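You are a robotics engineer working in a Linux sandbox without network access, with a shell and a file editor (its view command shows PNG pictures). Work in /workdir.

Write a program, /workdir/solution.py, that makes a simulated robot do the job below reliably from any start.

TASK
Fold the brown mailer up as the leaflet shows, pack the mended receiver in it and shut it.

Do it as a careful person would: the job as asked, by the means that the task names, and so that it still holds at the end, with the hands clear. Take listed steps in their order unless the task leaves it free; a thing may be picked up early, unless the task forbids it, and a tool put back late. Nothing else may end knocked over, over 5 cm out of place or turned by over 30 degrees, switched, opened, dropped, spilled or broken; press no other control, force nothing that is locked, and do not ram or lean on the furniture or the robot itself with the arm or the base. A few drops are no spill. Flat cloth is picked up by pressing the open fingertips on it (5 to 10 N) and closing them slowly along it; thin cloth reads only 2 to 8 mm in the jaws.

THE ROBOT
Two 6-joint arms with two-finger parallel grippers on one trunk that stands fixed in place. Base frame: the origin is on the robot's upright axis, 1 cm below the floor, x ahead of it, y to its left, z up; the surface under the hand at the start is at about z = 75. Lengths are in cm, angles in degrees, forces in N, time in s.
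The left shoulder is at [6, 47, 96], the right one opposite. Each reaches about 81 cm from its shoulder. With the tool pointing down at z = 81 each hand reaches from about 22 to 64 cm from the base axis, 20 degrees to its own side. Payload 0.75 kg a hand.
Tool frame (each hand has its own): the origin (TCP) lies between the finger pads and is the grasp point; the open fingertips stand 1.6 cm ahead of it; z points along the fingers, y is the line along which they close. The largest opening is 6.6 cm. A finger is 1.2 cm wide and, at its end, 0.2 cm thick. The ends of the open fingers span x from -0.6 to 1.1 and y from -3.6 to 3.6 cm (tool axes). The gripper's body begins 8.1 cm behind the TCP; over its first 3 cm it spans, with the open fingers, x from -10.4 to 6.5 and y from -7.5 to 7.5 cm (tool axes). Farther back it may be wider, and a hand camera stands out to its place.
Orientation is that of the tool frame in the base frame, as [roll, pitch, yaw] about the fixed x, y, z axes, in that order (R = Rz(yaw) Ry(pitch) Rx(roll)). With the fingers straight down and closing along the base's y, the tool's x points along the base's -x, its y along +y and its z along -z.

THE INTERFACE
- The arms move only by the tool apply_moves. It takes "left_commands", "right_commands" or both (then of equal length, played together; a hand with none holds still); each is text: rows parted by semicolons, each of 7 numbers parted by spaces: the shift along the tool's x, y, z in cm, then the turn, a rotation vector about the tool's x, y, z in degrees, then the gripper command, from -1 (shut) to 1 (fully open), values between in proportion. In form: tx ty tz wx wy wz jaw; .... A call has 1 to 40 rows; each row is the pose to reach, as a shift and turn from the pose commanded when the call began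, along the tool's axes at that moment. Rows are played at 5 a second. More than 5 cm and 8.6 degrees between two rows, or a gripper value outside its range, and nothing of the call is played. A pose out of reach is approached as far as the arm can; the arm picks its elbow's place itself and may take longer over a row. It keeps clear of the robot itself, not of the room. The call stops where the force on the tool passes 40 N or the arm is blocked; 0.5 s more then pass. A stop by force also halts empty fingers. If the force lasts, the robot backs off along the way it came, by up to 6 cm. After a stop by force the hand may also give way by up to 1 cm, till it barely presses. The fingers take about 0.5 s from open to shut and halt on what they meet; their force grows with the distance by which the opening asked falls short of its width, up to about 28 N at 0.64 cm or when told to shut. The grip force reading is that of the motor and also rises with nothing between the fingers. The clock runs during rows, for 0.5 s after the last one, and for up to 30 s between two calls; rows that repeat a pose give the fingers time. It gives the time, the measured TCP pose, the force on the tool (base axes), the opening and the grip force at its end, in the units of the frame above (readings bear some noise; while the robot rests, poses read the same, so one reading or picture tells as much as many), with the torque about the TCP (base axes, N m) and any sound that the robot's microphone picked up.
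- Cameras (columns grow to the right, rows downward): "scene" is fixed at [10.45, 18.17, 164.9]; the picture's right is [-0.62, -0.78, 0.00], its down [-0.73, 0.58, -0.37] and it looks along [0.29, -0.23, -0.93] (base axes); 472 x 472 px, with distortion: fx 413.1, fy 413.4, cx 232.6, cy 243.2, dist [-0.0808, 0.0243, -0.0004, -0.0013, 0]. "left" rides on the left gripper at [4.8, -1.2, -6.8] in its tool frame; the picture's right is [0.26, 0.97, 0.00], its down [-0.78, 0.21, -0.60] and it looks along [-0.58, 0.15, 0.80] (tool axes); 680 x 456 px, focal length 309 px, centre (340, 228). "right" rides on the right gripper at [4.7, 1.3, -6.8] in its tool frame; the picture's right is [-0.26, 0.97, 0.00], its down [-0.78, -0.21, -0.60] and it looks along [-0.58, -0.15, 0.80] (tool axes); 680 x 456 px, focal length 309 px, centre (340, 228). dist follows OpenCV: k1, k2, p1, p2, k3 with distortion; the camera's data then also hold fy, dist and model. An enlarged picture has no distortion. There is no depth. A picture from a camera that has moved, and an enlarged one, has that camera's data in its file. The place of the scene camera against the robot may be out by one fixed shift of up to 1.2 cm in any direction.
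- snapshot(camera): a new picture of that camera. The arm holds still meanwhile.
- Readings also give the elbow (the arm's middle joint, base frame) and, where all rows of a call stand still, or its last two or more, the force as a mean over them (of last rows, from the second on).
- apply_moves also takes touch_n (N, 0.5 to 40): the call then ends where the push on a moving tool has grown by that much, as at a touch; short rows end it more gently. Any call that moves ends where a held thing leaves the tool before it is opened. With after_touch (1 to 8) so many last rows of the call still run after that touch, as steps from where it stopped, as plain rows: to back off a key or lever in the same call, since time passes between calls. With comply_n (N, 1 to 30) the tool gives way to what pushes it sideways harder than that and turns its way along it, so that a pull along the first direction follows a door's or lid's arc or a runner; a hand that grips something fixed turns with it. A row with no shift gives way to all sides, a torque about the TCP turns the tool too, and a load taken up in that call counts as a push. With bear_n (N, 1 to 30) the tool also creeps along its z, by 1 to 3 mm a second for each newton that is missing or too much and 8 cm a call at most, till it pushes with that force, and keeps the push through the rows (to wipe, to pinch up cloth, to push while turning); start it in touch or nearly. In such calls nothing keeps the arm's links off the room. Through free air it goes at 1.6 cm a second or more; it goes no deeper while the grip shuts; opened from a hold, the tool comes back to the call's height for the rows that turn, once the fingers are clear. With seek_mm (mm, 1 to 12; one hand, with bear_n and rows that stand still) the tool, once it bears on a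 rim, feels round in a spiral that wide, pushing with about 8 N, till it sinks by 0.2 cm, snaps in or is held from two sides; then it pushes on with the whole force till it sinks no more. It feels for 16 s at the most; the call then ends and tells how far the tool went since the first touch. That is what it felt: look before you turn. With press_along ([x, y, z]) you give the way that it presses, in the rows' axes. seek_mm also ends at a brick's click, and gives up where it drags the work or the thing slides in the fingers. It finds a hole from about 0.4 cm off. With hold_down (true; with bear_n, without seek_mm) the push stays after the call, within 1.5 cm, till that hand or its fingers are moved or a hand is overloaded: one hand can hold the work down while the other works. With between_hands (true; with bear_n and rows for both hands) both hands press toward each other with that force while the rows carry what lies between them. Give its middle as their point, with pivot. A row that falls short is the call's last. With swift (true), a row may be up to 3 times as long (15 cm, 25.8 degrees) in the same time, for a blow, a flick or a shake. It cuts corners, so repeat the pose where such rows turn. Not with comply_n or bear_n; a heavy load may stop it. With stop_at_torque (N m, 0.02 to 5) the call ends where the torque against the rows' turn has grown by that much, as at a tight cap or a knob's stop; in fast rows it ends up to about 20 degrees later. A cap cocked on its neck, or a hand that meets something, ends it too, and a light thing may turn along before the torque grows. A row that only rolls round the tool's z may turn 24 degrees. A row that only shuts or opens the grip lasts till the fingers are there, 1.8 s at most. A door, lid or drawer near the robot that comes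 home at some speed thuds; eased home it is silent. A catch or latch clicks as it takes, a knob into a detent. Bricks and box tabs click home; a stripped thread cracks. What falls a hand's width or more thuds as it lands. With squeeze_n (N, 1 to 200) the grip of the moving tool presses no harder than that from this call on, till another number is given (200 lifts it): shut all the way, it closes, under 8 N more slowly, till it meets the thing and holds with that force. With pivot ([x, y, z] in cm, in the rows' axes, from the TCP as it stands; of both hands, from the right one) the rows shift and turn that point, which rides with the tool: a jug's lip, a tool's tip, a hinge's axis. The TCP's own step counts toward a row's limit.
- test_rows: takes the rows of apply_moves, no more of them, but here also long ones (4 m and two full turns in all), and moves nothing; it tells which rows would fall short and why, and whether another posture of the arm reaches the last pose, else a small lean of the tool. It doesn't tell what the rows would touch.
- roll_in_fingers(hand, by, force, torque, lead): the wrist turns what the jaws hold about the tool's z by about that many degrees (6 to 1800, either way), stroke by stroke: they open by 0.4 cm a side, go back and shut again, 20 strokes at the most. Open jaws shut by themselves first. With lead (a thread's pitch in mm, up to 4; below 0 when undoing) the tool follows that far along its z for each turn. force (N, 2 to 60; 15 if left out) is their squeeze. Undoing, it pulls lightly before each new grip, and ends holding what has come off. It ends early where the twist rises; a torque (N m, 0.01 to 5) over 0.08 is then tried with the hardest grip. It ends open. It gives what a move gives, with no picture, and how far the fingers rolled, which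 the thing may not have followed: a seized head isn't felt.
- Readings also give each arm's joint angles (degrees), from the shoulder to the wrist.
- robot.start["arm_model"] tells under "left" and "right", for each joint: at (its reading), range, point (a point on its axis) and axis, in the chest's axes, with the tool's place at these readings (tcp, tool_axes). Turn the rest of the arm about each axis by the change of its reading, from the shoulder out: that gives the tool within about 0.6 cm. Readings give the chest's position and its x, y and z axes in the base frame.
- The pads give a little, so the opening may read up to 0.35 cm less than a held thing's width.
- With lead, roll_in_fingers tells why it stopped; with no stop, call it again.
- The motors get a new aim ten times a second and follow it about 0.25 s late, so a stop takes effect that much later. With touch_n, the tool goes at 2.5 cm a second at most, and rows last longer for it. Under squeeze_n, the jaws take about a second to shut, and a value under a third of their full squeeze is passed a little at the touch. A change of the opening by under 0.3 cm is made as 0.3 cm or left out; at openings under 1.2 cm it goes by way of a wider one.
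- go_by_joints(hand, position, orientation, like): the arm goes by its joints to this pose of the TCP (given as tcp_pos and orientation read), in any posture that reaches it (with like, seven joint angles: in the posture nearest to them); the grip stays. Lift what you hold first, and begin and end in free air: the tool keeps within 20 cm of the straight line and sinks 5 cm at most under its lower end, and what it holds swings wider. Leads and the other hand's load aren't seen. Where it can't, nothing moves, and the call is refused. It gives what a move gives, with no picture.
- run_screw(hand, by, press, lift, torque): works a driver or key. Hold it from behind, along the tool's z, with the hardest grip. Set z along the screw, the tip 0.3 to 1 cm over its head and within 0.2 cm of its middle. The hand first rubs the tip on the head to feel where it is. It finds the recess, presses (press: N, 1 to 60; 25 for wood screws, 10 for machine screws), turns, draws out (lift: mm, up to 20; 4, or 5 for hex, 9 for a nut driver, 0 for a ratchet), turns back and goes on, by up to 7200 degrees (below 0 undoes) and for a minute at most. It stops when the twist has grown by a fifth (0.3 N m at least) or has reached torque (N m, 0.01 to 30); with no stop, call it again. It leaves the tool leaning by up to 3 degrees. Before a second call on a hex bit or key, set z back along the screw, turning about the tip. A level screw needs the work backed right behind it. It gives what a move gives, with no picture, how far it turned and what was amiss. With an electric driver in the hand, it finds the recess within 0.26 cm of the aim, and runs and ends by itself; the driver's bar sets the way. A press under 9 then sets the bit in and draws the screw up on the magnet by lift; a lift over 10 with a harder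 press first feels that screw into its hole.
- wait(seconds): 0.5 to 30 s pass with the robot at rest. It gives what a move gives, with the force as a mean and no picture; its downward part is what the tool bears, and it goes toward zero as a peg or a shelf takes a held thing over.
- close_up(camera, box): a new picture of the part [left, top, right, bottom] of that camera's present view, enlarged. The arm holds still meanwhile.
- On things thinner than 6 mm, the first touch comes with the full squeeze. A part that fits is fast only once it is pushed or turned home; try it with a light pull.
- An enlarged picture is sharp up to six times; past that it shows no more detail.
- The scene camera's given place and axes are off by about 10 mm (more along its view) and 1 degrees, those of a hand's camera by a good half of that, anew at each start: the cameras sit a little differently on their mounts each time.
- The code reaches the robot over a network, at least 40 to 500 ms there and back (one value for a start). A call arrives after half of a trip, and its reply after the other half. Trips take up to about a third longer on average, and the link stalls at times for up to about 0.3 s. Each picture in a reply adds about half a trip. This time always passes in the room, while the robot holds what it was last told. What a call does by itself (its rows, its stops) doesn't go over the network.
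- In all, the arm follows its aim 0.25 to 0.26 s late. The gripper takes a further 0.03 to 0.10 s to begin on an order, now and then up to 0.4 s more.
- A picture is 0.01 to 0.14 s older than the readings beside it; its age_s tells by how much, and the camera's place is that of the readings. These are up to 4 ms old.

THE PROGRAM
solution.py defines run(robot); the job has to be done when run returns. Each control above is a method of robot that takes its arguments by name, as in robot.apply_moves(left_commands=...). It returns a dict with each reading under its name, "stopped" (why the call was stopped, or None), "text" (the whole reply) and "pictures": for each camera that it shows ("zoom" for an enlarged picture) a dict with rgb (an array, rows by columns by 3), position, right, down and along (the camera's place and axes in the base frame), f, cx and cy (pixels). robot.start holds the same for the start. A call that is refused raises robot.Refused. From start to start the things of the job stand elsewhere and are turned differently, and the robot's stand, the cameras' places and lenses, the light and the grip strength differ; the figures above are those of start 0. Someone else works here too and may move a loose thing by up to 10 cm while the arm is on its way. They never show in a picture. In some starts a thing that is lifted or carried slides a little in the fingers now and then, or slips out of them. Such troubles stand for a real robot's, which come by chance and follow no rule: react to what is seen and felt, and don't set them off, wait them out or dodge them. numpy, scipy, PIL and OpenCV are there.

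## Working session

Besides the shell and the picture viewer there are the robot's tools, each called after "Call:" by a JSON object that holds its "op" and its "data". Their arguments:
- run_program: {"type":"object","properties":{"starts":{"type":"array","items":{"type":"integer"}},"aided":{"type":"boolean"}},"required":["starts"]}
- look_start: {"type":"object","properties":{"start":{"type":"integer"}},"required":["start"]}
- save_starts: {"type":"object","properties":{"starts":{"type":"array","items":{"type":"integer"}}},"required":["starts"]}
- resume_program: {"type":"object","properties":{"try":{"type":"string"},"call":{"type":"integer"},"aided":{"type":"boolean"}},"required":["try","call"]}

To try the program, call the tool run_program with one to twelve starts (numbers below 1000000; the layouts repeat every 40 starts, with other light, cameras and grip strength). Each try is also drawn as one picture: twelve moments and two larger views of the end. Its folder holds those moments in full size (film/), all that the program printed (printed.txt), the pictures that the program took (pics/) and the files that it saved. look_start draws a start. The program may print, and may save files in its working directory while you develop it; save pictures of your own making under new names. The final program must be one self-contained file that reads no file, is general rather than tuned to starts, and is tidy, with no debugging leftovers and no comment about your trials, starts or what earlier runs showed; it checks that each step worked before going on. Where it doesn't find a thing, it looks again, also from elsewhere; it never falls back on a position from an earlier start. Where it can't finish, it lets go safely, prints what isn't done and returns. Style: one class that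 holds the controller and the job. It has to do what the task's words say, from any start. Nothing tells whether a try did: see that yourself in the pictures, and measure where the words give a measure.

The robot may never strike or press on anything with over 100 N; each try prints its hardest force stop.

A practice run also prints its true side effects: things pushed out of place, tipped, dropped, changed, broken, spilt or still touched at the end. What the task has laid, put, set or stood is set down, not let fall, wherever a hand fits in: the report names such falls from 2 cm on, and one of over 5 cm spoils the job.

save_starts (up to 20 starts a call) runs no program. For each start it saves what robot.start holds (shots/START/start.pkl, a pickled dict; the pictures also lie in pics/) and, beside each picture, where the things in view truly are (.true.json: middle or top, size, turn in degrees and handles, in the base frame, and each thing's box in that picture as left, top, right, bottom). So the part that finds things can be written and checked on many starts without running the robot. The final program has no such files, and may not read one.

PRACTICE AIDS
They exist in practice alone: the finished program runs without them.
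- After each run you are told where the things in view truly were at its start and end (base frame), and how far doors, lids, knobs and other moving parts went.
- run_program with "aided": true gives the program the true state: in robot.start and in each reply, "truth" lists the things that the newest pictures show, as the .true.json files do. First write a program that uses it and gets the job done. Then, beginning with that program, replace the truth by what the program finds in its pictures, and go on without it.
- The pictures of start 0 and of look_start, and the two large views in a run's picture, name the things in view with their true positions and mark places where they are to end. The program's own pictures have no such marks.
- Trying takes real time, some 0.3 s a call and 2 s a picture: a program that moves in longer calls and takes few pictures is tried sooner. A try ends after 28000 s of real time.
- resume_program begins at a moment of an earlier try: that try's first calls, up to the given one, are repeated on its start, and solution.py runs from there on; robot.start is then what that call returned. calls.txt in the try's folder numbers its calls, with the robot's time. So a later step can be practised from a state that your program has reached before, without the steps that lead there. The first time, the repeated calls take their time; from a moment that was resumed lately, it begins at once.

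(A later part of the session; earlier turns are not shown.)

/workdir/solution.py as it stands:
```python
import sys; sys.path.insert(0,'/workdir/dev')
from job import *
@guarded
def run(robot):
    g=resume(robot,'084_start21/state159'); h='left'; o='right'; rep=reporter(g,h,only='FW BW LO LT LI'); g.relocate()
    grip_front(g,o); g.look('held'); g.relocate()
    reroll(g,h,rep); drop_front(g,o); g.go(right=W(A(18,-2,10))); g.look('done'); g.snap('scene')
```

```bash
cd /workdir && cat dev/job.py
```

```text
from prim import *
def moment(k,a): return k*np.interp(a,[0,10,30,55,140],[0,55,70,45,50])
def wall_pose(h,sv,a):
    s=S[h]
    if sv<0: return rz(-s*np.interp(a,[0,60],[12,22]))@lean(h,np.interp(a,[0,40,140],[61,58,45]),0,-90)
    flat=lambda a:rv(U,a-90)@lean(h,55,0)
    return mix(a,[0,35,90,135],[rz(12*s)@lean(h,61,0,-90),flat(42),flat(80),rz(45*s)@lean(h,42,0)])
def wall_way(h,sv,a,u=6.7,k=0,back=0,rad=0,r=4.1,off=None):
    s=S[h]; d=sv*V; R=wall_pose(h,sv,a); M=k*moment(.28,a)/r
    off=.2+(.45*np.sin(np.radians(a)) if sv<0 else 0)
    return W(A(u*s,5.15*sv,.15)+r*radial(d,a)-off*radial(d,a+90)-back*R[:,2],R,1,-s,M*(radial(d,a+90)-rad*radial(d,a)))
def crack_wall(g,h,sv,rep):
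    s=S[h]; R=lean(h,61,0,-90); f=-s
    c=A(7.99*s,7.2*sv,.15); Q=start_flap(g,h,c,s*U,4.69,lean(h,0,0,-90),6,rep,top=38)
    g.go(**{h:[edge_way(c,s*U,4.69,15,.7,Q,1),edge_way(c,s*U,4.69,15,.7,Q,1,0,0,.8)]}); rep('dug')
    g.go(**{h:[W(A(13.4*s,7.9*sv,1.2),R,1,f)]}); g.go(**{h:[W(A(13.2*s,7.9*sv,.5),R,1,f),W(A(11.5*s,8.1*sv,.5),R,1,f),W(A(9.5*s,8.8*sv,.5),R,1,f),W(A(7.8*s,9.2*sv,.6),wall_pose(h,sv,0),1,f)]},step=.4); rep('in')
    for a in (15,35,55,72):
        w=wall_way(h,sv,a,8.0,1); w['F']=w['F']-s*5*U; g.go(**{h:w},step=.4); rep(a)
    g.go(**{h:[wall_way(h,sv,a,u) for a,u in ((55,8.2),(35,8.5),(20,8.8))]+[wall_way(h,sv,20,8.8,back=7)]},step=.8); rep('down')
def lift_wall(g,h,sv,angles,rep):
    for a in angles:
        g.go(**{h:wall_way(h,sv,a,np.interp(a,[8,30],[7.2,6.9]),k=min(1,a/60),rad=np.interp(a,[50,90],[0,.9]))},step=.5,hold=0); rep(a)
def press_wall(g,h,sv,rep,wait):
    g.go(**{h:W(F=g.F[h]-10*Z-3*sv*V)}); g.call('wait',seconds=wait); rep('pressed')
    g.go(**{h:[wall_way(h,sv,a,k=max(0,a-80)/55) for a in (135,120,105,90,68)]},step=.8); rep('rel')
    g.go(**{h:wall_way(h,sv,68,back=11)})
def set_wall(g,h,sv,rep):
    g.go(**{h:[wall_way(h,sv,24,back=9),wall_way(h,sv,24,back=4)]},step=2); g.go(**{h:wall_way(h,sv,24)},step=.8); rep('in')
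    for a in (40,55,70,85,100,115,130,140):
        g.go(**{h:wall_way(h,sv,a,k=min(1,(a-35)/45),rad=.9)},step=.5,hold=0); rep(a)
def reporter(g,h,lim=2.2):
    def rep(t):
        e=g.now(h)[0]-g.des[h][0]; g.log(t,e.round(1),g.angles())
        if np.linalg.norm(e)>lim: g.look('off'); raise RuntimeError('off')
    return rep
def flap_way(c,d,a,r,off,R,f,j=1,push=0,tang=0):
    return W(c+r*radial(d,a)-off*radial(d,a+90),R,j,f,-push*radial(d,a)+tang*radial(d,a+90))
def plant(g,h,c,d,L,R,push,rep,j=1):
    """set the outer finger's inner face against the edge of a flat flap"""
    f=np.sign(R[:,1]@d); z0=(.21*abs(R[2,1])+.49*abs(R[2,0])-.15)*Z
    g.go(**{h:[W(c+(L+.6)*d+4*Z,R,j,f,0),W(c+(L+.4)*d+Z,R,j,f)]},step=3)
    g.go(**{h:[W(c+(L+.3)*d+z0,R,j,f),W(F=-2*Z),W(c+L*d+z0,R,j,f,-push*d-1.5*Z)]},step=.3); rep('planted')
    return f,z0
def edge_way(c,d,L,a,depth,R,j,push=0,tang=0,out=0):
    """the flap's edge lies on the outer finger's inner face, depth above its tip; once they are parallel the tip bears on the flap"""
    f=np.sign(R[:,1]@d); e=radial(d,a); n=radial(d,a+90); z=R[:,2] if R[:,2]@n<0 and a<130 else -e
    return W(c+(L+out)*e-.15*n+depth*z,R,j,f,-push*e+tang*n)
def start_flap(g,h,c,d,L,R0,M,rep,j=1,depth=.7,top=45):
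    """R0: upright tool with the jaws along d"""
    tilt=lambda t:rv(np.cross(d,Z),t)@R0; push=max(5,1.7*M/L)
    plant(g,h,c,d,L,tilt(-10),push,rep,j)
    g.go(**{h:[edge_way(c,d,L,a,0,tilt(t),j,push,M/L*min(1,a/10)) for a,t in ((10,-10),(20,-7),(29,-3))]},step=.2,turn=3); rep('first')
    R=tilt(-18); f=np.sign(R[:,1]@d)
    g.go(**{h:[edge_way(c,d,L,16,0,tilt(-8),j,1),edge_way(c,d,L,10,0,tilt(-14),j,0,0,.6),W(c+(L+.4)*d,R,j,f),W(c+(L-.3)*d,R,j,f,-3*d)]},step=.5); rep('under')
    g.go(**{h:[edge_way(c,d,L,a,depth,R,j,3,k*M/L) for a,k in ((14,1),(30,1),(top,.7))]},step=.25); rep('second')
    return R
def front_wall(g,h,rep):
    s=S[h]; c=A(2.2*s,-5.15,.15); d=-V; j=.4
    R=start_flap(g,h,c,d,5.3,lean(h,0,0),20,rep,j)
    for a in (65,90,115,135,150):
        R=lean(h,np.interp(a,[75,120],[0,25]),-15); g.go(**{h:edge_way(c,d,5.3,a,np.interp(a,[60,100],[.7,1.1]),R,j,2,2.3)},step=.4,hold=0); rep(a)
    g.go(**{h:W(F=g.F[h]-10*Z)}); g.call('wait',seconds=10); rep('pressed'); g.look('pressed')
    g.go(**{h:[edge_way(c,d,5.3,a,1.1,R,j,0,max(0,a-80)/20) for a in (135,120,105,90,70)]},step=.8); rep('rel')
    g.go(**{h:W(g.des[h][0]+5*Z)})
def shift(g,h,x,y,yaw):
    """drag with the holding hand"""
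    p,R=g.now(h); p[2]=g.des[h][0][2]; R=g.des[h][1]; g.go(**{h:W(F=-9*Z)})
    g.reframe(A(x,y,g.o[2]),rz(yaw)); e=p-g.des[h][0]
    g.go(**{h:W(p,R,F=-9*Z+2.5*unit(e))},step=.8)
    g.go(**{h:W(A(*g.now(h)[0][:2],p[2]),F=-5*Z)}); free(g,h,3)
def crack_wing(g,h,rep):
    s=S[h]; c=A(7.21*s,16.2,.15); Q=start_flap(g,h,c,s*U,4.36,lean(h,0,0,-90),12,rep,top=42)
    g.go(**{h:[edge_way(c,s*U,4.36,17,.7,Q,1),edge_way(c,s*U,4.36,17,.7,Q,1,0,0,.8)]}); rep('dug')
def wing_way(h,a,u=9,k=0,back=0,r=10.3,z=.35):
    s=S[h]; R=rv(U,.85*a)@lean(h,60,0,-90)
    return W(A(u*s,5.15,.15)+r*radial(V,a)+z*radial(V,a+90)-back*R[:,2],R,1,-s,k*moment(.28,a)/r*radial(V,a+90))
def lift_by_wing(g,h,rep,top=75):
    g.go(**{h:wing_way(h,0,12.5,z=1)}); g.go(**{h:[wing_way(h,0,12),wing_way(h,0,10.2),wing_way(h,2)]},step=.4); rep('in')
    for a in (15,35,55,top): g.go(**{h:wing_way(h,a,k=1)},step=.8); rep(a)
    g.go(**{h:[wing_way(h,a) for a in (55,35,22)]+[wing_way(h,22,17)]},step=1.5); rep('out')
def lid_way(h,a,u=6.2,k=0,back=0,r=9.3,off=.25,rad=0):
    s=S[h]; R=rv(U,np.interp(a,[0,75,115],[0,62,75]))@lean(h,np.interp(a,[5,30],[61,72]),0,-90)
    return W(A(u*s,5.15,.15)+r*radial(V,a)-off*radial(V,a+90)-back*R[:,2],R,np.interp(a,[25,50],[1,0]),-s,k*moment(.28,a)/r*(radial(V,a+90)-rad*radial(V,a)))
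def lift_by_wing(g,h,rep,top=82):
    g.go(**{h:wing_way(h,0,12.5,z=1)}); g.go(**{h:[wing_way(h,0,12),wing_way(h,0,10.2),wing_way(h,2,8.7)]},step=.4); rep('in')
    g.go(**{h:[wing_way(h,a,u,k=1) for a,u in ((15,8.6),(35,8.4),(55,8.3))]},step=.8); rep('one')
    g.go(**{h:[wing_way(h,a) for a in (35,15)]+[lid_way(h,5,9)]},step=1.5); rep('down')
    g.go(**{h:lid_way(h,5)},step=.6); rep('in')
    for a in (20,35,50,65,top): g.go(**{h:lid_way(h,a,k=1)},step=.8,hold=0); rep(a)
    g.go(**{h:[lid_way(h,a) for a in (65,45,25)]+[lid_way(h,25,17)]},step=1.5); rep('out')
def set_lid_wall(g,h,rep):
    g.go(**{h:[lid_way(h,22,17),lid_way(h,22,12)]},step=2); g.go(**{h:lid_way(h,22)},step=1); rep('in')
    for a in (40,55,70,85,100,115,130,145,155):
        g.go(**{h:lid_way(h,a,k=min(1,(a-35)/45),rad=.5)},step=.8,hold=0); rep(a)
    g.call('wait',seconds=10); g.look('pressed')
    g.go(**{h:[lid_way(h,a,k=max(0,a-80)/55) for a in (135,120,105,90,72)]},step=1.2); rep('rel')
    g.go(**{h:lid_way(h,72,17)})
def back_way(h,a,u=5.5,k=0,r=10.5,off=.6):
    s=S[h]; R=rv(U,np.interp(a,[30,80],[30,0]))@lean(h,np.interp(a,[20,40,100,150],[66,75,70,52]),0,-90)
    return W(A(u*s,5.15,.15)+r*radial(V,a)-off*radial(V,a+90),R,-1,0,k*moment(.28,a)/r*radial(V,a+90))
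def set_lid_wall(g,h,rep):
    g.go(**{h:[back_way(h,30,18),back_way(h,21,13)]},step=2); g.go(**{h:back_way(h,21)},step=1); rep('in')
    for a in (40,70,100,130,145,160):
        g.go(**{h:[back_way(h,b,k=np.clip((b-35)/45,0,1)) for b in (a-15,a)]},step=.8,hold=0); rep(a)
    g.call('wait',seconds=10); g.look('pressed')
    g.go(**{h:[back_way(h,a,k=max(0,a-80)/55) for a in (135,120,105,90,72)]},step=1.2); rep('rel')
    g.go(**{h:back_way(h,72,17)})
def back_way(h,a,u=5.5,k=0,off=.35):
    s=S[h]; R=lean(h,np.interp(a,[45,90,150],[66,62,45]),np.interp(a,[45,80,140],[30,35,0]),0); r=np.interp(a,[60,150],[9.5,8.5])
    return W(A(u*s,5.15,.15)+r*radial(V,a)-off*radial(V,a+90),R,-1,0,k*moment(.28,a)/r*(radial(V,a+90)-.5*radial(V,a)))
def set_lid_wall(g,h,rep):
    g.go(**{h:[lid_way(h,22,17),lid_way(h,22,12)]},step=2); g.go(**{h:lid_way(h,22)},step=1); rep('in')
    g.go(**{h:[lid_way(h,a,k=min(1,(a-35)/45),rad=.5) for a in (40,55,70,85,100,112)]},step=.8); rep('one')
    g.go(**{h:[lid_way(h,a) for a in (90,70,45)]+[lid_way(h,45,15),back_way(h,40,15),back_way(h,40)]},step=1.5); rep('behind')
    for a in (70,100,130,145,158):
        g.go(**{h:[back_way(h,b,k=np.clip((b-55)/55,0,1)) for b in (a-15,a)]},step=.8,hold=0); rep(a)
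    g.call('wait',seconds=10); g.look('pressed')
    g.go(**{h:[back_way(h,a,k=max(0,a-80)/55) for a in (135,120,105,90,68)]},step=1.2); rep('rel')
    g.go(**{h:back_way(h,68,17)})
def ear_way(h,sv,a,k=0,back=0,r=3.6,z=2.4):
    s=S[h]; e=lambda a:np.cos(np.radians(a))*s*U-np.sin(np.radians(a))*sv*V
    R=rz(-s*sv*np.interp(a,[0,160],[-10,8]))@lean(h,52,0,-90); off=np.interp(a,[0,50,90,160],[.9,.5,.3,.6])
    return W(A(7.99*s,5.3*sv,z)+r*e(a)-off*e(a+90)-back*R[:,2],R,-1,0,k*moment(.085,a)/r*e(a+90))
def fold_ear(g,h,sv,rep,top=160):
    g.go(**{h:[ear_way(h,sv,-28,back=6),ear_way(h,sv,-28)]},step=2); rep('behind')
    for a in (30,60,90,120,top): g.go(**{h:[ear_way(h,sv,b,1) for b in (a-15,a)]},step=.5,hold=0); rep(a)
    g.go(**{h:[ear_way(h,sv,a) for a in (135,110,85,65)]+[ear_way(h,sv,65,back=8)]},step=1); rep('out')
def ear_way(h,sv,a,k=0,back=0,z=2.0):
    s=S[h]; e=lambda a:np.cos(np.radians(a))*s*U-np.sin(np.radians(a))*sv*V; r=np.interp(a,[0,60,120],[3.3,3.3,3.7])
    R=rz(-s*(np.interp(a,[0,60,110],[-10,0,18]) if sv>0 else np.interp(a,[0,160],[10,-6])))@lean(h,52,0,-90); off=np.interp(a,[0,50,90,160],[.9,.5,.3,.6])
    return W(A(7.99*s,np.interp(a,[0,40,100,160],[5.3,4.9,5.2,5.6])*sv,z)+r*e(a)-off*e(a+90)-back*R[:,2],R,-1,0,k*moment(.085,a)/r*e(a+90))
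def hold_in(g,h,u,v,R,F=15,j=1):
    p=A(u,v,1); up=p-8*R[:,2]
    g.go(**{h:[W(A(*g.des[h][0][:2],max(8.5,g.des[h][0][2])),F=0),W(up+A(9*S[h],-3,0),R,j),W(up),W(p)]},step=3); g.go(**{h:[W(A(u,v,.4)),W(F=-F*Z)]},step=.3)
def free_in(g,h):
    p,R=g.des[h]; g.go(**{h:[W(F=0),W(p-9*R[:,2])]},step=2)
def ear_way(h,sv,a,k=0,back=0,z=2.2):
    s=S[h]; e=lambda a:np.cos(np.radians(a))*s*U-np.sin(np.radians(a))*sv*V; r=np.interp(a,[0,60,120],[3.3,3.3,3.6])
    R=lean(h,52,np.interp(a,[0,60,110],[12,0,-25]) if sv>0 else np.interp(a,[0,160],[-12,6]),-100 if sv>0 else -90); off=np.interp(a,[0,50,90,160],[.9,.5,.3,.6])
    return W(A(7.99*s,np.interp(a,[0,40,100,160],[5.3,4.9,5.2,5.6])*sv,z)+r*e(a)-off*e(a+90)-back*R[:,2],R,-1,0,k*moment(.085,a)/r*e(a+90))
def ear_way(h,sv,a,k=0,back=0):
    s=S[h]; e=lambda a:np.cos(np.radians(a))*s*U-np.sin(np.radians(a))*sv*V; r=np.interp(a,[0,60,120],[3.5,3.4,3.6]); z=np.interp(a,[0,35,90,150],[1.0,1.25,2.0,1.6])
    R=lean(h,50,np.interp(a,[0,45,110],[32,12,-25]) if sv>0 else np.interp(a,[0,60,160],[-25,-8,6]),-100 if sv>0 else -90); off=np.interp(a,[0,50,90,160],[.6,.45,.3,.6])
    return W(A(7.99*s,np.interp(a,[0,40,100,160],[5.2,5.1,5.3,5.4])*sv,z)+r*e(a)-off*e(a+90)-back*R[:,2],R,-1,0,k*moment(.085,a)/r*e(a+90))

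def reporter(g,h,lim=2.2,only=None):
    def rep(t):
        e=g.now(h)[0]-g.des[h][0]; a=g.angles()
        if only: a=' '.join(w for w in a.split() if '=' not in w or w.split('=')[0] in only.split())
        g.log(t,e.round(1),a)
        if np.linalg.norm(e)>lim: g.look('off'); raise RuntimeError('off')
    return rep
def crack_side(g,h,rep):
    s=S[h]; d=s*U; c=A(8.32*s,-2.3,.15); R=start_flap(g,h,c,d,11.0,lean(h,0,0,-90),15,rep,j=0,top=40)
    g.go(**{h:[edge_way(c,d,11,a,np.interp(a,[40,80],[.7,1.2]),R,0,1,1.2) for a in (55,70,85)]},step=.8); rep('up')
    g.go(**{h:[edge_way(c,d,11,a,1.2,R,0,1) for a in (70,55,40)]+[edge_way(c,d,11,30,0,R,0,0,0,1),W(A(20*s,-2.3,13))]},step=1.5); rep('down')
def roll_side(g,h,rep):
    s=S[h]; d=s*U; c=A(8.32*s,-.5,.15); c2=A(8.1*s,-.5,5.6)
    up=lambda a:flap_way(c,d,a,np.interp(a,[50,90],[9.6,9.8]),.4,lean(h,np.interp(a,[50,92],[55,30]),0,-90),0,-1,.5,.7*(a>50))
    g.go(**{h:[W(A(23*s,-.5,8),up(0)['R'],-1),up(15)]},step=2); rep('behind')
    g.go(**{h:[up(a) for a in (30,45,60,75,92)]},step=.8,hold=0); rep('up')
    for b in (115,135,155,175):
        R=lean(h,np.interp(b,[92,150],[30,0]),np.interp(b,[115,175],[0,-28]),-90); g.go(**{h:flap_way(c2,d,b,4.3,.4,R,0,-1,0,2)},step=.5,hold=0); rep(b)
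    f=-np.sign(R[:,1]@d)
    g.go(**{h:flap_way(c2,d,175,4.3,.4,R,f,1,0,2)}); rep('open')
    for b in (195,215): g.go(**{h:flap_way(c2,d,b,4.3,.4,R,f,1,0,2)},step=.5); rep(b)
    g.look('over'); return R
def two_tips(h,inner,outer,v,fwd,F=0,less=0):
    """inner, outer: (outward distance, height) of the two fingertips"""
    e=A(*outer)-inner; m=(A(*outer)+inner)/2
    return W(A(m[0]*S[h],v,m[1]),rv(U,-fwd)@lean(h,np.degrees(np.arctan2(-e[1],e[0])),0,-90),max(np.hypot(*e)-less,0)/3.3-1,0,F)
def roll_side(g,h,rep):
    s=S[h]; d=s*U; v=-2; c=A(8.32*s,v,.15); c2=A(8.1*s,v,5.5)
    def up(a):
        R=lean(h,55,0,-90); return flap_way(c,d,a,np.interp(a,[50,90],[9.3,9.3]),.25,R,-np.sign(R[:,1]@d),np.interp(a,[20,75],[-1,.4]),.8,.7*(a>50))
    f=up(0)['f']
    g.go(**{h:[W(A(23*s,v,8),up(0)['R'],-1),up(15)]},step=2); rep('behind')
    g.go(**{h:[up(a) for a in (30,45,60,75,92)]},step=.8,hold=0); rep('up')
    for b in (120,145,165): g.go(**{h:flap_way(c2,d,b,3.9,.2,lean(h,np.interp(b,[92,165],[55,38]),0,-90),f,.7,0,2)},step=.5,hold=0); rep(b)
    for b in (180,195,210,225,240,255,270):
        a=np.radians(b); inner=A(7.64,5.4)+3.1*A(np.cos(a),np.sin(a))+.15*A(np.sin(a),-np.cos(a))
        g.go(**{h:two_tips(h,inner,(8.45,2.3),v,np.interp(b,[190,240],[0,-20]),-3*np.cos(a)**2*Z)},step=.4,turn=4); rep((b,g.r[h+'_finger_gap'],g.r[h+'_grip_force']))
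        if b in (195,240): g.look('b')
    g.go(**{h:W(j=-1)},hold=4); rep((b,g.r[h+'_finger_gap'],g.r[h+'_grip_force']))
    g.go(**{h:[W(j=-.2,n=3),W(g.des[h][0]-6*g.des[h][1][:,2])]}); rep('off')
def grip_front(g,h,u=3.2,F=8):
    s=S[h]; R=lean(h,30,0); p=A(u*s,-5.3,2.4)
    g.go(**{h:[W(A(*g.des[h][0][:2],max(8.5,g.des[h][0][2])),F=0),W(A(14*s,-5.5,9),R,0),W(p-7*R[:,2]-.3*V)]},step=3); g.go(**{h:[W(p-.3*V)]},step=1)
    g.go(**{h:[W(p,j=-1,n=5),W(F=-F*Z)]},hold=2)
def drop_front(g,h):
    p,R=g.des[h]; g.go(**{h:[W(F=0),W(j=0,n=3),W(p-7*R[:,2])]},step=2)
def erect_back(g,h,rep):
    g.go(**{h:[back_way(h,66,17),back_way(h,66)]},step=2.5); g.go(**{h:[back_way(h,a) for a in (85,102)]},step=.8,hold=3); rep('erect')
    g.go(**{h:[back_way(h,76),back_way(h,76,17)]},step=1.5); rep('erected')
def dig(g,h,c,d,L,R0,M,top,rep,j=-.2):
    """R0: upright tool with the jaws along d"""
    tilt=lambda a:rv(np.cross(d,Z),-10+.7*a)@R0; push=max(6,1.7*M/L)
    plant(g,h,c,d,L,tilt(0),push,rep,j)
    g.go(**{h:[edge_way(c,d,L,a,0,tilt(a),j,push,M/L*np.interp(a,[0,10,30,55],[0,.8,1,.6])) for a in np.linspace(0,top,6)[1:]]},step=.25,turn=3); rep('first')
    g.go(**{h:[edge_way(c,d,L,top/2,0,tilt(top/2),j,1.5),edge_way(c,d,L,top/3,0,tilt(top/3),j,0,0,.9)]},step=.5); rep('dug')
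def crack_side(g,h,rep):
    s=S[h]; d=s*U; dig(g,h,A(13.8*s,-2.3,.15),d,5.53,lean(h,0,0,-90),13,52,rep)
    c=A(8.32*s,-2.3,.15); R=lean(h,58,0,-90); f=np.sign(R[:,1]@d)
    w=lambda a,r=7.4,k=0:flap_way(c,d,a,r,-.25,R,f,1,0,k*moment(.2,a)/r)
    g.go(**{h:w(3,12.3)}); g.go(**{h:[w(0,11.8),w(0,7.8)]},step=.6); rep('in')
    for a in (15,30,50,70,90): g.go(**{h:w(a,k=1)},step=.6,hold=0); rep(a)
    g.go(**{h:[w(70),w(50),w(32),w(28,13.5)]},step=1.5); rep('down')
def fold_ear(g,h,sv,rep,top=155,wait=6):
    g.go(**{h:[ear_way(h,sv,-28,back=6),ear_way(h,sv,-28)]},step=2)
    g.go(**{h:[ear_way(h,sv,a,1) for a in (*range(0,top,15),top)]},step=.5); rep('ear'); g.call('wait',seconds=wait)
    g.go(**{h:[ear_way(h,sv,a) for a in (135,110,85,65)]+[ear_way(h,sv,65,back=8)]},step=1); rep('out')
def tip_box(g,h,a):
    p,R=g.des[h]; Q=rv(-U,a); c=A(0,5.15,0); return W(c+Q@(p-c),Q@R,F=0)
def side_wall(g,h,rep):
    s=S[h]; o=OTHER[h]; d=s*U; v=-2; c=A(8.32*s,v,.15); c2=A(8.3*s,v,5.5); R=lean(h,55,0,-90); f=-np.sign(R[:,1]@d)
    up=lambda a,r=None:flap_way(c,d,a,r or np.interp(a,[5,35],[10.3,8.9]),.25,R,f,np.interp(a,[25,75],[-1,.4]),0,moment(.2,a)/9)
    home=W(*g.des[o]); F=g.F[o]
    g.go(**{h:[W(A(23*s,v,8),R,-1),up(4,12.5)]},step=2)
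    g.go(**{o:[W(F=0),tip_box(g,o,13)]}); g.go(**{h:[up(4.5),up(14)]},step=.6); g.go(**{o:[home,W(F=F)]}); rep('under')
    for a in (30,45,60,75,92): g.go(**{h:up(a)},step=.8,hold=0); rep(a)
    for b in (120,145,165): g.go(**{h:flap_way(c2,d,b,3.7,.25,lean(h,np.interp(b,[92,165],[55,38]),0,-90),f,.7,0,3)},step=.5,hold=0); rep(b)
    for b in (180,195,210,225,240,255,270):
        a=np.radians(b); inner=A(7.64,5.4)+3.1*A(np.cos(a),np.sin(a))+.15*A(np.sin(a),-np.cos(a))
        g.go(**{h:two_tips(h,inner,(8.45,2.3),v,np.interp(b,[190,240],[0,-20]),-3*np.cos(a)**2*Z)},step=.4,turn=4); rep((b,g.r[h+'_finger_gap'],g.r[h+'_grip_force']))
        if b in (240,): g.look('b')
    g.go(**{h:W(j=-1)},hold=4); rep((b,g.r[h+'_finger_gap'],g.r[h+'_grip_force']))
    g.go(**{h:[W(j=-.2,n=3),W(g.des[h][0]-6*g.des[h][1][:,2],rv(V,8*s)@g.des[h][1])]}); rep('off')
def tilt_front(g,h,a):
    p,R=g.des[h]; Q=rv(U,a); c=A(0,-5.2,.1); return W(c+Q@(p-c),Q@R)
def under_lid(g,h,rep):
    o=OTHER[h]; grip_front(g,o,F=2); home=W(*g.des[o])
    g.go(**{h:[W(A(20*S[h],12,9),lid_way(h,0)['R'],1),lid_way(h,5,13.5)]},step=2.5)
    g.go(**{o:tilt_front(g,o,25)}); rep('tilted'); g.look('tilted')
    g.go(**{h:lid_way(h,5)},step=.8); rep('in')
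    g.go(**{o:home}); drop_front(g,o); rep('dropped')
    R=rz(-20*S[o])@lean(o,30,0); p=A(1.5*S[o],-.3,1.5)
    g.go(**{o:[W(p-7*R[:,2],R,-.25),W(p)]},step=2); g.go(**{o:[W(p-1.1*Z),W(F=-14*Z)]},step=.4); rep('held')
    for a in (20,35,50,65,77): g.go(**{h:lid_way(h,a,k=1)},step=.8,hold=0); rep(a); assert ang(g,"BW")>a-18
    g.go(**{h:[lid_way(h,a) for a in (65,45,25)]}); rep('down')
    free_in(g,o); hold(g,o,15*S[o],0,lean(o,35,0),15)
def set_lid_wall(g,h,rep,wait=30):
    g.go(**{h:[lid_way(h,a,k=min(1,(a-35)/45),rad=.5) for a in (40,55,70,85,100,112)]},step=.8); rep('one')
    g.go(**{h:[lid_way(h,a) for a in (90,70,45)]+[lid_way(h,45,15),back_way(h,40,15),back_way(h,40)]},step=1.5); rep('behind')
    g.go(**{h:[back_way(h,b,k=np.clip((b-55)/55,0,1)) for b in (55,70,85,100,115,130,145,158)]},step=.8); rep('over')
    g.call('wait',seconds=wait); rep('pressed')
    g.go(**{h:[back_way(h,a,k=max(0,a-80)/55) for a in (135,120,105,90,68)]},step=1.2); rep('rel')
    g.go(**{h:back_way(h,68,17)})
def lid_way(h,a,u=6.2,k=0,back=0,r=9.3,off=.25,rad=0):
    s=S[h]; R=rv(U,np.interp(a,[0,75,115],[0,62,75]))@rz(-s*np.interp(a,[25,60],[8,0]))@lean(h,np.interp(a,[5,30],[61,72]),0,-90)
    return W(A(u*s,5.15,.15)+r*radial(V,a)-off*radial(V,a+90)-back*R[:,2],R,np.interp(a,[25,50],[1,0]),-s,k*moment(.28,a)/r*(radial(V,a+90)-rad*radial(V,a)))
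def grip_front(g,h,u=3.2,F=8,out=30):
    s=S[h]; R=lean(h,out,0); p=A(u*s,-5.3,2.4)
    g.go(**{h:[W(A(*g.des[h][0][:2],max(8.5,g.des[h][0][2])),F=0),W(A(14*s,-5.5,9),R,0),W(p-7*R[:,2]-.3*V)]},step=3); g.go(**{h:[W(p-.3*V)]},step=1)
    g.go(**{h:[W(p,j=-1,n=5),W(F=-F*Z)]},hold=2)
def tilt_front(g,h,a):
    p,R=g.des[h]; Q=rv(-U,14); c=A(0,25.15,0); return W(c+Q@(p-c),Q@R,F=0)
def ear_way(h,sv,a,k=0,back=0):
    s=S[h]; e=lambda a:np.cos(np.radians(a))*s*U-np.sin(np.radians(a))*sv*V; r=np.interp(a,[0,60,120],[3.5,3.4,3.6]); z=np.interp(a,[0,35,90,150],[1.0,1.25,2.0,1.6])
    R=lean(h,50,np.interp(a,[0,45,110],[22,10,-25]) if sv>0 else np.interp(a,[0,60,160],[-25,-8,6]),-95 if sv>0 else -90); off=np.interp(a,[0,50,90,160],[.6,.45,.3,.6])
    return W(A(7.99*s,np.interp(a,[0,40,100,160],[5.2,5.1,5.3,5.4])*sv,z)+r*e(a)-off*e(a+90)-back*R[:,2],R,-1,0,k*moment(.085,a)/r*e(a+90))
def press_top(g,h,rep):
    s=S[h]; R=rv(U,20)@lean(h,6,0,-90)
    g.go(**{h:[W(A(7.85*s,-1.5,7.2),R),W(j=-.9,n=3)]},step=2.5); g.go(**{h:[W(A(7.85*s,-1.5,5.7)),W(F=-15*Z)]},step=.4,hold=3); rep('top')
    g.go(**{h:[W(F=0),W(A(9*s,-2,9)),W(A(18*s,-2,10))]},step=2.5)
def side_wall(g,h,rep):
    s=S[h]; o=OTHER[h]; d=s*U; v=-2; c=A(8.32*s,v,.15); c2=A(8.3*s,v,5.5); R=lean(h,53,0,-90); f=-np.sign(R[:,1]@d)
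    up=lambda a,r=None:flap_way(c,d,a,r or np.interp(a,[5,30],[10.3,8.7]),.25,R,f,np.interp(a,[25,75],[-1,.4]),0,moment(.2,a)/9)
    home=W(*g.des[o]); F=g.F[o]
    g.go(**{h:[W(A(23*s,v,8),R,-1),up(4,12.5)]},step=2)
    g.go(**{o:[W(F=0),tip_box(g,o,13)]}); g.go(**{h:[up(4.5),up(14)]},step=.6); g.go(**{o:[home,W(F=F)]}); rep('under')
    g.go(**{h:[up(a) for a in (30,45,60,75,92)]},step=.8,hold=0); rep('up')
    g.go(**{h:[flap_way(c2,d,b,3.7,.25,lean(h,np.interp(b,[92,165],[55,38]),0,-90),f,.7,0,3) for b in (120,145,165)]},step=.5,hold=0); rep('over')
    def w(b):
        a=np.radians(b); inner=A(7.64,5.4)+3.1*A(np.cos(a),np.sin(a))+.15*A(np.sin(a),-np.cos(a))
        return two_tips(h,inner,(8.45,2.3),v,np.interp(b,[190,240],[0,-20]),-3*np.cos(a)**2*Z)
    g.go(**{h:[w(b) for b in (180,195,210,225,240)]},step=.4,turn=4); rep('rolled')
    w=lambda t,gap,j:W(A(s*(8.47-gap/2),v,2.3+gap/2*np.sin(np.radians(t))),rv(U,20)@lean(h,t,0,-90),j,F=-2*Z)
    g.go(**{h:w(-3,2.3,2.3/3.3-1)},turn=4)
    for t,gap in ((-3,1.8),(2,1.3),(-2,1)):
        g.go(**{h:w(t,gap,-1)},turn=2,hold=2,squeeze_n=12); rep((t,g.r[h+'_finger_gap']))
    g.go(**{h:[W(j=-.3,n=3,F=0),W(A(7.9*s,v-1,7.2),rv(U,20)@lean(h,6,0,-90))]},squeeze_n=200); rep('off')
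    press_top(g,h,rep)
def latch_side(g,h,rep):
    s=S[h]; v=-2
    def w(b):
        a=np.radians(b); inner=A(7.64,5.4)+3.1*A(np.cos(a),np.sin(a))+.15*A(np.sin(a),-np.cos(a))
        return two_tips(h,inner,(8.45,2.3),v,np.interp(b,[190,240],[0,-20]),-3*np.cos(a)**2*Z)
    g.go(**{h:[w(b) for b in (180,195,210,225,240)]},step=.4,turn=4); rep('rolled')
    w=lambda t,gap,j,z=2.3,F=2:W(A(s*(8.47-gap/2),v,z+gap/2*np.sin(np.radians(t))),rv(U,20)@lean(h,t,0,-90),j,F=-F*Z)
    g.go(**{h:w(-3,2.3,2.3/3.3-1)},turn=4)
    g.go(**{h:[w(-3,1.8,-1),W(n=3),w(2,1.3,-1)]},turn=2,hold=2,squeeze_n=12); rep(g.r[h+'_finger_gap'])
    g.go(**{h:[w(-2,1,-1),w(-2,1,-1,1.7,16)]},turn=2,hold=2); rep(g.r[h+'_finger_gap'])
    g.go(**{h:[w(0,1,-1,2,3),W(j=-.3,n=3,F=0),W(A(7.9*s,v-1,7.2),rv(U,20)@lean(h,8,0,-90))]},squeeze_n=200); rep('off')
    press_top(g,h,rep)
def reroll(g,h,rep):
    g.go(**{h:[W(A(18*S[h],0,12)),two_tips(h,(11.5,10.5),(15.5,5.7),-2,0),two_tips(h,(8.2,7.3),(12.2,2.5),-2,0)]},step=2)
    g.go(**{h:[two_tips(h,(6,7),(10,2.4),-2,0),two_tips(h,(4.5,6),(8.45,2.3),-2,0)]},step=.6); rep('up')
    latch_side(g,h,rep)
LIDC=A(0,5.15,5.46)
def tuck_point(lam,tau,d,off=0): return LIDC+9.94*radial(V,90+lam)+d*radial(V,90+lam+tau)+off*radial(V,lam+tau)
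def tuck_grip(h,tau,j,back=0,lam=6):
    s=S[h]; R=rv(U,lam+tau)@frame(-s*U,-s*V)
    return W(tuck_point(lam,tau,2.7)+s*(4.2+back)*U,R,j)
def flap_turn(h,a,k=0,back=0):
    s=S[h]; e=lambda a:np.cos(np.radians(a))*s*U-np.sin(np.radians(a))*V; r=3.5
    R=rz(-s*np.interp(a,[0,50,120],[-12,0,28]))@lean(h,72,0,-90); off=np.interp(a,[0,50,90,160],[.6,.45,.3,.6])
    return W(A(7.21*s,np.interp(a,[0,40,100,150],[4.5,4.2,4.6,4.9]),10.4)+r*e(a)-off*e(a+90)-back*R[:,2],R,-1,0,k*moment(.16,a)/r*e(a+90))
def close_way(h,lam,tau,k=1,off=.4,d=2.8):
    s=S[h]; t=lam+tau; R=rv(U,np.interp(t,[60,180],[-25,55]))@lean(h,58,0,-90)
    return W(tuck_point(lam,tau,d,off)+3.5*s*U,R,-1,0,-k*3*radial(V,t))
```

```bash
cd /workdir && for r in 080 082 083 084; do echo "== $r"; ls runs/${r}_start21; cat runs/${r}_start21/solution.py 2>/dev/null; done; cat dev/draw.py dev/search.py; ls tmp | head -100
```

```text
== 080
calls.txt
film
film.png
log.txt
pics
printed.txt
rec.pkl
solution.py
state13.pkl
state20.pkl
state35.pkl
state40.pkl
import sys; sys.path.insert(0,'/workdir/dev')
from job import *
@guarded
def run(robot):
    g=resume(robot,'020_start21/state10'); h='left'; o='right'; rep=reporter(g,h)
    g.go(left=W(A(-20,0,14))); g.look('start'); g.relocate()
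    hold(g,o,1,0,lean('right',25,0),10,1); shift(g,o,38.5,0,-90); g.look('A'); g.relocate()
    hold(g,o,3,2.9,lean('right',42,0),16,-.25)
    front_wall(g,h,lambda t:t in('first','second','pressed') and rep(t))
    g.go(left=W(A(-19,0,10))); free(g,o); g.look('FW'); g.relocate()
    under_lid(g,h,rep); g.look('side'); g.relocate()
    set_lid_wall(g,h,rep); g.look('BW B'); g.relocate()
== 082
calls.txt
film
film.png
log.txt
pics
printed.txt
rec.pkl
solution.py
state105.pkl
state111.pkl
state47.pkl
state62.pkl
state69.pkl
state73.pkl
state85.pkl
import sys; sys.path.insert(0,'/workdir/dev')
from job import *
@guarded
def run(robot):
    g=resume(robot,'080_start21/state40'); h='left'; o='right'; rep=reporter(g,h); g.relocate()
    under_lid(g,h,rep); g.look('side'); g.relocate()
    set_lid_wall(g,h,rep); g.look('BW B'); g.relocate()
    rep=reporter(g,h,only='FW BW lfe lbe LO LT LI')
    grip_front(g,o); g.look('held'); g.relocate()
    fold_ear(g,h,1,rep,150,3); fold_ear(g,h,-1,rep,145,3); erect_back(g,h,rep); g.look('ears'); g.relocate()
    side_wall(g,h,rep); g.go(left=W(A(-20,0,12))); g.look('done')
== 083
calls.txt
film
film.png
log.txt
pics
printed.txt
rec.pkl
solution.py
state118.pkl
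import sys; sys.path.insert(0,'/workdir/dev')
from job import *
@guarded
def run(robot):
    g=resume(robot,'082_start21/state105'); h='left'; o='right'; rep=reporter(g,h,only='FW BW lbe LO LT LI'); g.relocate()
    R=lambda t:rep((t,g.r[h+'_finger_gap'],g.r[h+'_grip_force'],g.r[h+'_contact_force']))
    w=lambda t,gap,j:W(A(-8.47+gap/2,-2,2.3+gap/2*np.sin(np.radians(t))),rv(U,20)@lean(h,t,0,-90),j)
    g.go(left=w(-3,2.3,2.3/3.3-1),turn=4); R('pre')
    for t,gap in ((-3,1.8),(1,1.6),(5,1.3),(9,1.1),(13,1.1),(6,1),(0,1),(-3,1)):
        g.go(left=w(t,gap,-1),turn=2,hold=2,squeeze_n=12); R(t)
    g.go(**{h:[W(j=-.2,n=3),W(g.des[h][0]-6*g.des[h][1][:,2],rv(V,-10)@g.des[h][1])]},squeeze_n=200); rep('off')
    g.go(left=W(A(-20,0,12))); g.look('end')
== 084
calls.txt
film
film.png
log.txt
pics
printed.txt
rec.pkl
solution.py
state125.pkl
state129.pkl
state141.pkl
state159.pkl
import sys; sys.path.insert(0,'/workdir/dev')
from job import *
@guarded
def run(robot):
    g=resume(robot,'083_start21/state118'); h='left'; o='right'; rep=reporter(g,h,only='FW BW LO LT LI'); g.relocate()
    press_top(g,h,rep); drop_front(g,o); g.go(right=W(A(18,-2,10))); g.look('one'); g.relocate()
    h,o=o,h; rep=reporter(g,h,only='FW BW rfe rbe RO RT RI')
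    grip_front(g,o); g.look('held'); g.relocate()
    fold_ear(g,h,1,rep,150,3); fold_ear(g,h,-1,rep,145,3); erect_back(g,h,rep); g.look('ears'); g.relocate()
    side_wall(g,h,rep); drop_front(g,o); g.go(left=W(A(-18,-2,10))); g.look('done')
import sys; sys.path.insert(0,'/workdir/dev')
from ana import *
from box import *
def render(ang,hands,eye,at=(0,0,5),half=14,S=300,pose=(np.eye(3),np.zeros(3)),tag='',nparts=4):
    d=-unit(eye); r=unit(np.cross(d,[0,1e-3,1])); u=np.cross(r,d); B=np.array([r,-u,d]); k=S/2/half
    im=np.full((S,S,3),150,np.float32); Z=np.full((S,S),1e9); X,Y=np.meshgrid(np.arange(S),np.arange(S))
    def face(P,col,edge=False):
        q=(P-at)@B.T; q[:,:2]=q[:,:2]*k+S/2
        nn=sum(np.cross(a,b) for a,b in zip(P-P[0],np.roll(P,-1,0)-P[0])); nn=unit(nn)
        n=sum(np.cross(a,b) for a,b in zip(q-q[0],np.roll(q,-1,0)-q[0]))
        m=np.zeros((S,S),np.uint8); pts=[(q[:,:2]*16).astype(np.int32)]; cv2.fillPoly(m,pts,1,8,4)
        if edge: cv2.polylines(m,pts,True,2,1,8,4)
        yy,xx=np.nonzero(m)
        z=np.clip(q[0,2]-(n[0]*(xx-q[0,0])+n[1]*(yy-q[0,1]))/(n[2]+1e-9),q[:,2].min(),q[:,2].max()); e=m[yy,xx]==2; z=z-e*.1
        w=z<Z[yy,xx]; Z[yy[w],xx[w]]=z[w]; im[yy[w],xx[w]]=np.array(col)*(.6+.4*abs(nn@unit([.3,.5,.8])))*np.where(e[w],.3,1)[:,None]
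    for n,P in polys(ang).items(): face(P@pose[0].T+pose[1],(90,220,160) if n[-1]=='e' and n!='base' else (110,170,225) if n[-1] not in 'Iwk' else (150,150,255),True)
    for h,(p,R,gap) in hands.items():
        for part in hand_parts(h,gap)[:nparts]:
            Q=part@R.T+p
            for t in ConvexHull(Q).simplices: face(Q[t],(130,70,60) if h=='left' else (60,60,120))
    im=im.astype(np.uint8); cv2.putText(im,tag,(3,14),0,.45,(0,0,0)); return im
def view(v,eye,**k):
    T=v['T']; ang={b:T['brown mailer '+a]['now'] for a,b in SHORT.items() if 'brown mailer '+a in T}; m=T['brown mailer']
    return render(ang,v['hands'],eye,pose=(v['M'].T@rz(m['yaw']),v['M'].T@(np.array(m['centre'])-[0,0,.15]-v['o'])),tag=v['tag'],**k)
if __name__=='__main__':
    run=sorted(glob.glob('/workdir/runs/*'),key=lambda s:int(s.split('/')[-1].split('_')[0]))[-1] if sys.argv[1]=='-' else sys.argv[1]
    V=[r['view'] for r in pickle.load(open(run+'/rec.pkl','rb')) if 'view' in r]
    V=eval('V['+sys.argv[2]+']'); eyes=[eval(a) for a in sys.argv[3:]]
    mont([view(v,e) for v in V for e in eyes],'/workdir/tmp/b.png',6)
from job import *
import itertools
def cloud_all(an,skip=()):
    Q=[];N=[]
    for n,(R,t) in box.frames(an).items():
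        if n in skip: continue
        c=box.cloud(n)[::2]; Q.append(c@R.T+t); N+=[n]*len(c)
    return np.vstack(Q),np.array(N)
def margin(h,p,R,j,f,C,near=2.5,x0=40,other=None):
    gap=round((j+1)*3.3,1); c=p-R[:,1]*f*gap/2; M=rz(-90); o=A(x0,1,74.1); q=ik(h,o+M@c-M@R@TIP,M@R)
    if q is None or q[4]<14 or q[4]>120 or abs(q[5])>165 or abs(q[3])>165 or q[0]>67: return -9,'joint',q
    Q,N=C; k=np.linalg.norm(Q-p,axis=1)>near; Q=Q[k]; N=N[k]; x=(Q-c)@R; out=[]
    for i,(P,e) in enumerate(box.hulls(h,gap)):
        D=(x@e[:,:3].T+e[:,3]).max(1)-.15; out.append((D.min(),N[D.argmin()]+'/'+box.NAMES[i])); P=P@R.T+c
        if i>1: out+=[(P[:,2].min()-.3,'table'),((60+.27*P[:,2]-x0-P[:,1]).min(),'leaf'),(np.where(P[:,2]<15,x0+P[:,1],99).min()-17.2,'body')]
    if other is not None: out.append(box.clearance({h:(c,R,gap),OTHER[h]:other}))
    return (*min(out),q)
def search(h,cases,outs,fwds,spins,n=6,skip=(),**k):
    cs=[(p,j,f,cloud_all(an,skip)) for p,j,f,an in cases]; res=[]
    for o,f_,s in itertools.product(outs,fwds,spins):
        m=min((margin(h,p,lean(h,o,f_,s),j,f,C,**k) for p,j,f,C in cs),key=lambda m:m[0]); res.append((round(m[0],1),(o,f_,s),m[1],None if m[2] is None else m[2].round(0)))
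    for r in sorted(res,key=lambda r:-r[0])[:n]: print(*r)
a.png
a1.py
a10.py
a2.py
a3.py
a4.py
a5.py
a6.py
a7.py
a8.py
a9.py
b.png
c1.py
flat.png
geo.py
m0.png
m12.png
m24.png
m36.png
mont.py
summ.py
t.py
t1.py
```

```bash
cd /workdir && ls runs/085_start21/pics; N=3 ./show 3 450 runs/085_start21; cat tmp/mont.py; cat dev/ana.py
```

```text
205_zoom.json
205_zoom.png
209_scene.json
209_scene.png
210_zoom.json
210_zoom.png
224_zoom.json
224_zoom.png
225_scene.json
225_scene.png
runs/085_start21
164 held L[-17.8 -2.2 9.9] e[0.1 -0.2 -0.1] F[-1. -0.7 -2.5] R[3.2 -5.4 2.4] e[0. -0.1 -0. ] F[0.7 -0.2 -1.3] FW=90 BW=88 lfe=88 rfe=89 lbe=87 LO=47 LT=52 LI=64 RO=90 LID=7 lw=3 | [37.8, 0.5, 74.3] -93.0 t0
up [-0.4 0.2 -0.1] FW=90 BW=89 LO=78 LT=52 LI=64 | [37.8, 0.5, 74.3] -93.0 t0
rolled [0.1 -0.1 0.1] FW=90 BW=89 LO=87 LT=56 LI=97 | [37.9, 0.4, 74.3] -93.0 t0
0.85 [0.1 -0.4 -0.3] FW=90 BW=89 LO=90 LT=63 LI=117 | [37.8, 0.4, 74.3] -93.0 t0
0.87 [0.2 -0.5 0.2] FW=90 BW=89 LO=90 LT=76 LI=104 | [37.7, 0.5, 74.3] -92.0 t0
off [-0.1 -0. -0. ] FW=90 BW=89 LO=90 LT=75 LI=104 | [37.7, 0.5, 74.3] -92.0 t0
 !! 173 ['heard: click']
top [-0.2 0. 0. ] FW=90 BW=89 LO=89 LT=82 LI=98 | [37.7, 0.5, 74.3] -92.0 t0
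177 done L[-18. -2.1 10. ] e[-0. -0.1 -0. ] F[-0.6 -0.5 1.4] R[18. -2.1 10.1] e[0. -0.1 0.1] F[-0.1 0.3 3.4] lfe=89 rfe=89 lbe=89 LO=90 LT=82 LI=98 RO=90 RT=83 RI=96 LID=5 lw=3 | [38.0, 0.6, 74.3] -93.0 t0
import sys,numpy as np,cv2
def mont(files,out,cols=4,w=None,label=True):
    ims=[cv2.imread(f) if isinstance(f,str) else f for f in files]
    if w: ims=[cv2.resize(i,(w,int(i.shape[0]*w/i.shape[1])),interpolation=cv2.INTER_AREA) for i in ims]
    H=max(i.shape[0] for i in ims);W=max(i.shape[1] for i in ims)
    rows=(len(ims)+cols-1)//cols
    M=np.zeros((rows*H,cols*W,3),np.uint8)
    for k,i in enumerate(ims):
        i=i.copy()
        if label and isinstance(files[k],str): cv2.putText(i,files[k].split('/')[-1][:-4],(3,14),0,0.5,(0,255,255),1)
        M[k//cols*H:k//cols*H+i.shape[0],k%cols*W:k%cols*W+i.shape[1]]=i
    cv2.imwrite(out,M)
if __name__=='__main__':
    mont(sys.argv[4:],sys.argv[1],int(sys.argv[2]),int(sys.argv[3]) or None)
import sys; sys.path.insert(0,'/workdir/dev'); sys.path.insert(0,'/workdir/tmp')
from lib import *
from mont import mont
import glob,os
def load(f):
    p={k:(np.array(v) if isinstance(v,list) else v) for k,v in json.load(open(f[:-4]+'.json')).items()}
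    p['rgb']=cv2.imread(f)[:,:,::-1].copy(); p['file']=f; return p
def pics(run):
    fs=[f for f in sorted(glob.glob(run+'/pics/*.png')) if not os.path.basename(f).startswith('000')]
    rec=[r for r in pickle.load(open(run+'/rec.pkl','rb')) if 'cam' in r]
    fs=fs[-len(rec):]
    return [dict(load(f),rec=r) for f,r in zip(fs,rec)]
def pose(r,h): return np.array(r[h+'_tcp_pos']),Rot.from_euler('xyz',r[h+'_orientation'],degrees=True).as_matrix()
def rect(pic,o,a,b,ra,rb,ppc,grid=1):
    A,B=np.meshgrid(np.arange(ra[0],ra[1],1/ppc),np.arange(rb[1],rb[0],-1/ppc))
    uv=project(pic,o+A.reshape(-1,1)*a+B.reshape(-1,1)*b).reshape(*A.shape,2).astype(np.float32)-0.5
    im=cv2.remap(pic['rgb'][:,:,::-1].copy(),uv[...,0],uv[...,1],cv2.INTER_CUBIC)
    if grid:
        o2=im.copy()
        for x in range(int(np.ceil(ra[0])),int(ra[1])+1,grid):
            X=int(round((x-ra[0])*ppc)); cv2.line(o2,(X,0),(X,9999),(0,255,0) if x%5 else (0,0,255)); cv2.putText(im,str(x),(X+2,12),0,.4,(255,255,255));cv2.putText(o2,str(x),(X+2,12),0,.4,(255,255,255))
        for y in range(int(np.ceil(rb[0])),int(rb[1])+1,grid):
            Y=int(round((rb[1]-y)*ppc)); cv2.line(o2,(0,Y),(9999,Y),(0,255,0) if y%5 else (0,0,255)); cv2.putText(im,str(y),(2,Y-2),0,.4,(255,255,255));cv2.putText(o2,str(y),(2,Y-2),0,.4,(255,255,255))
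        im=cv2.addWeighted(im,.7,o2,.3,0)
    return im
```

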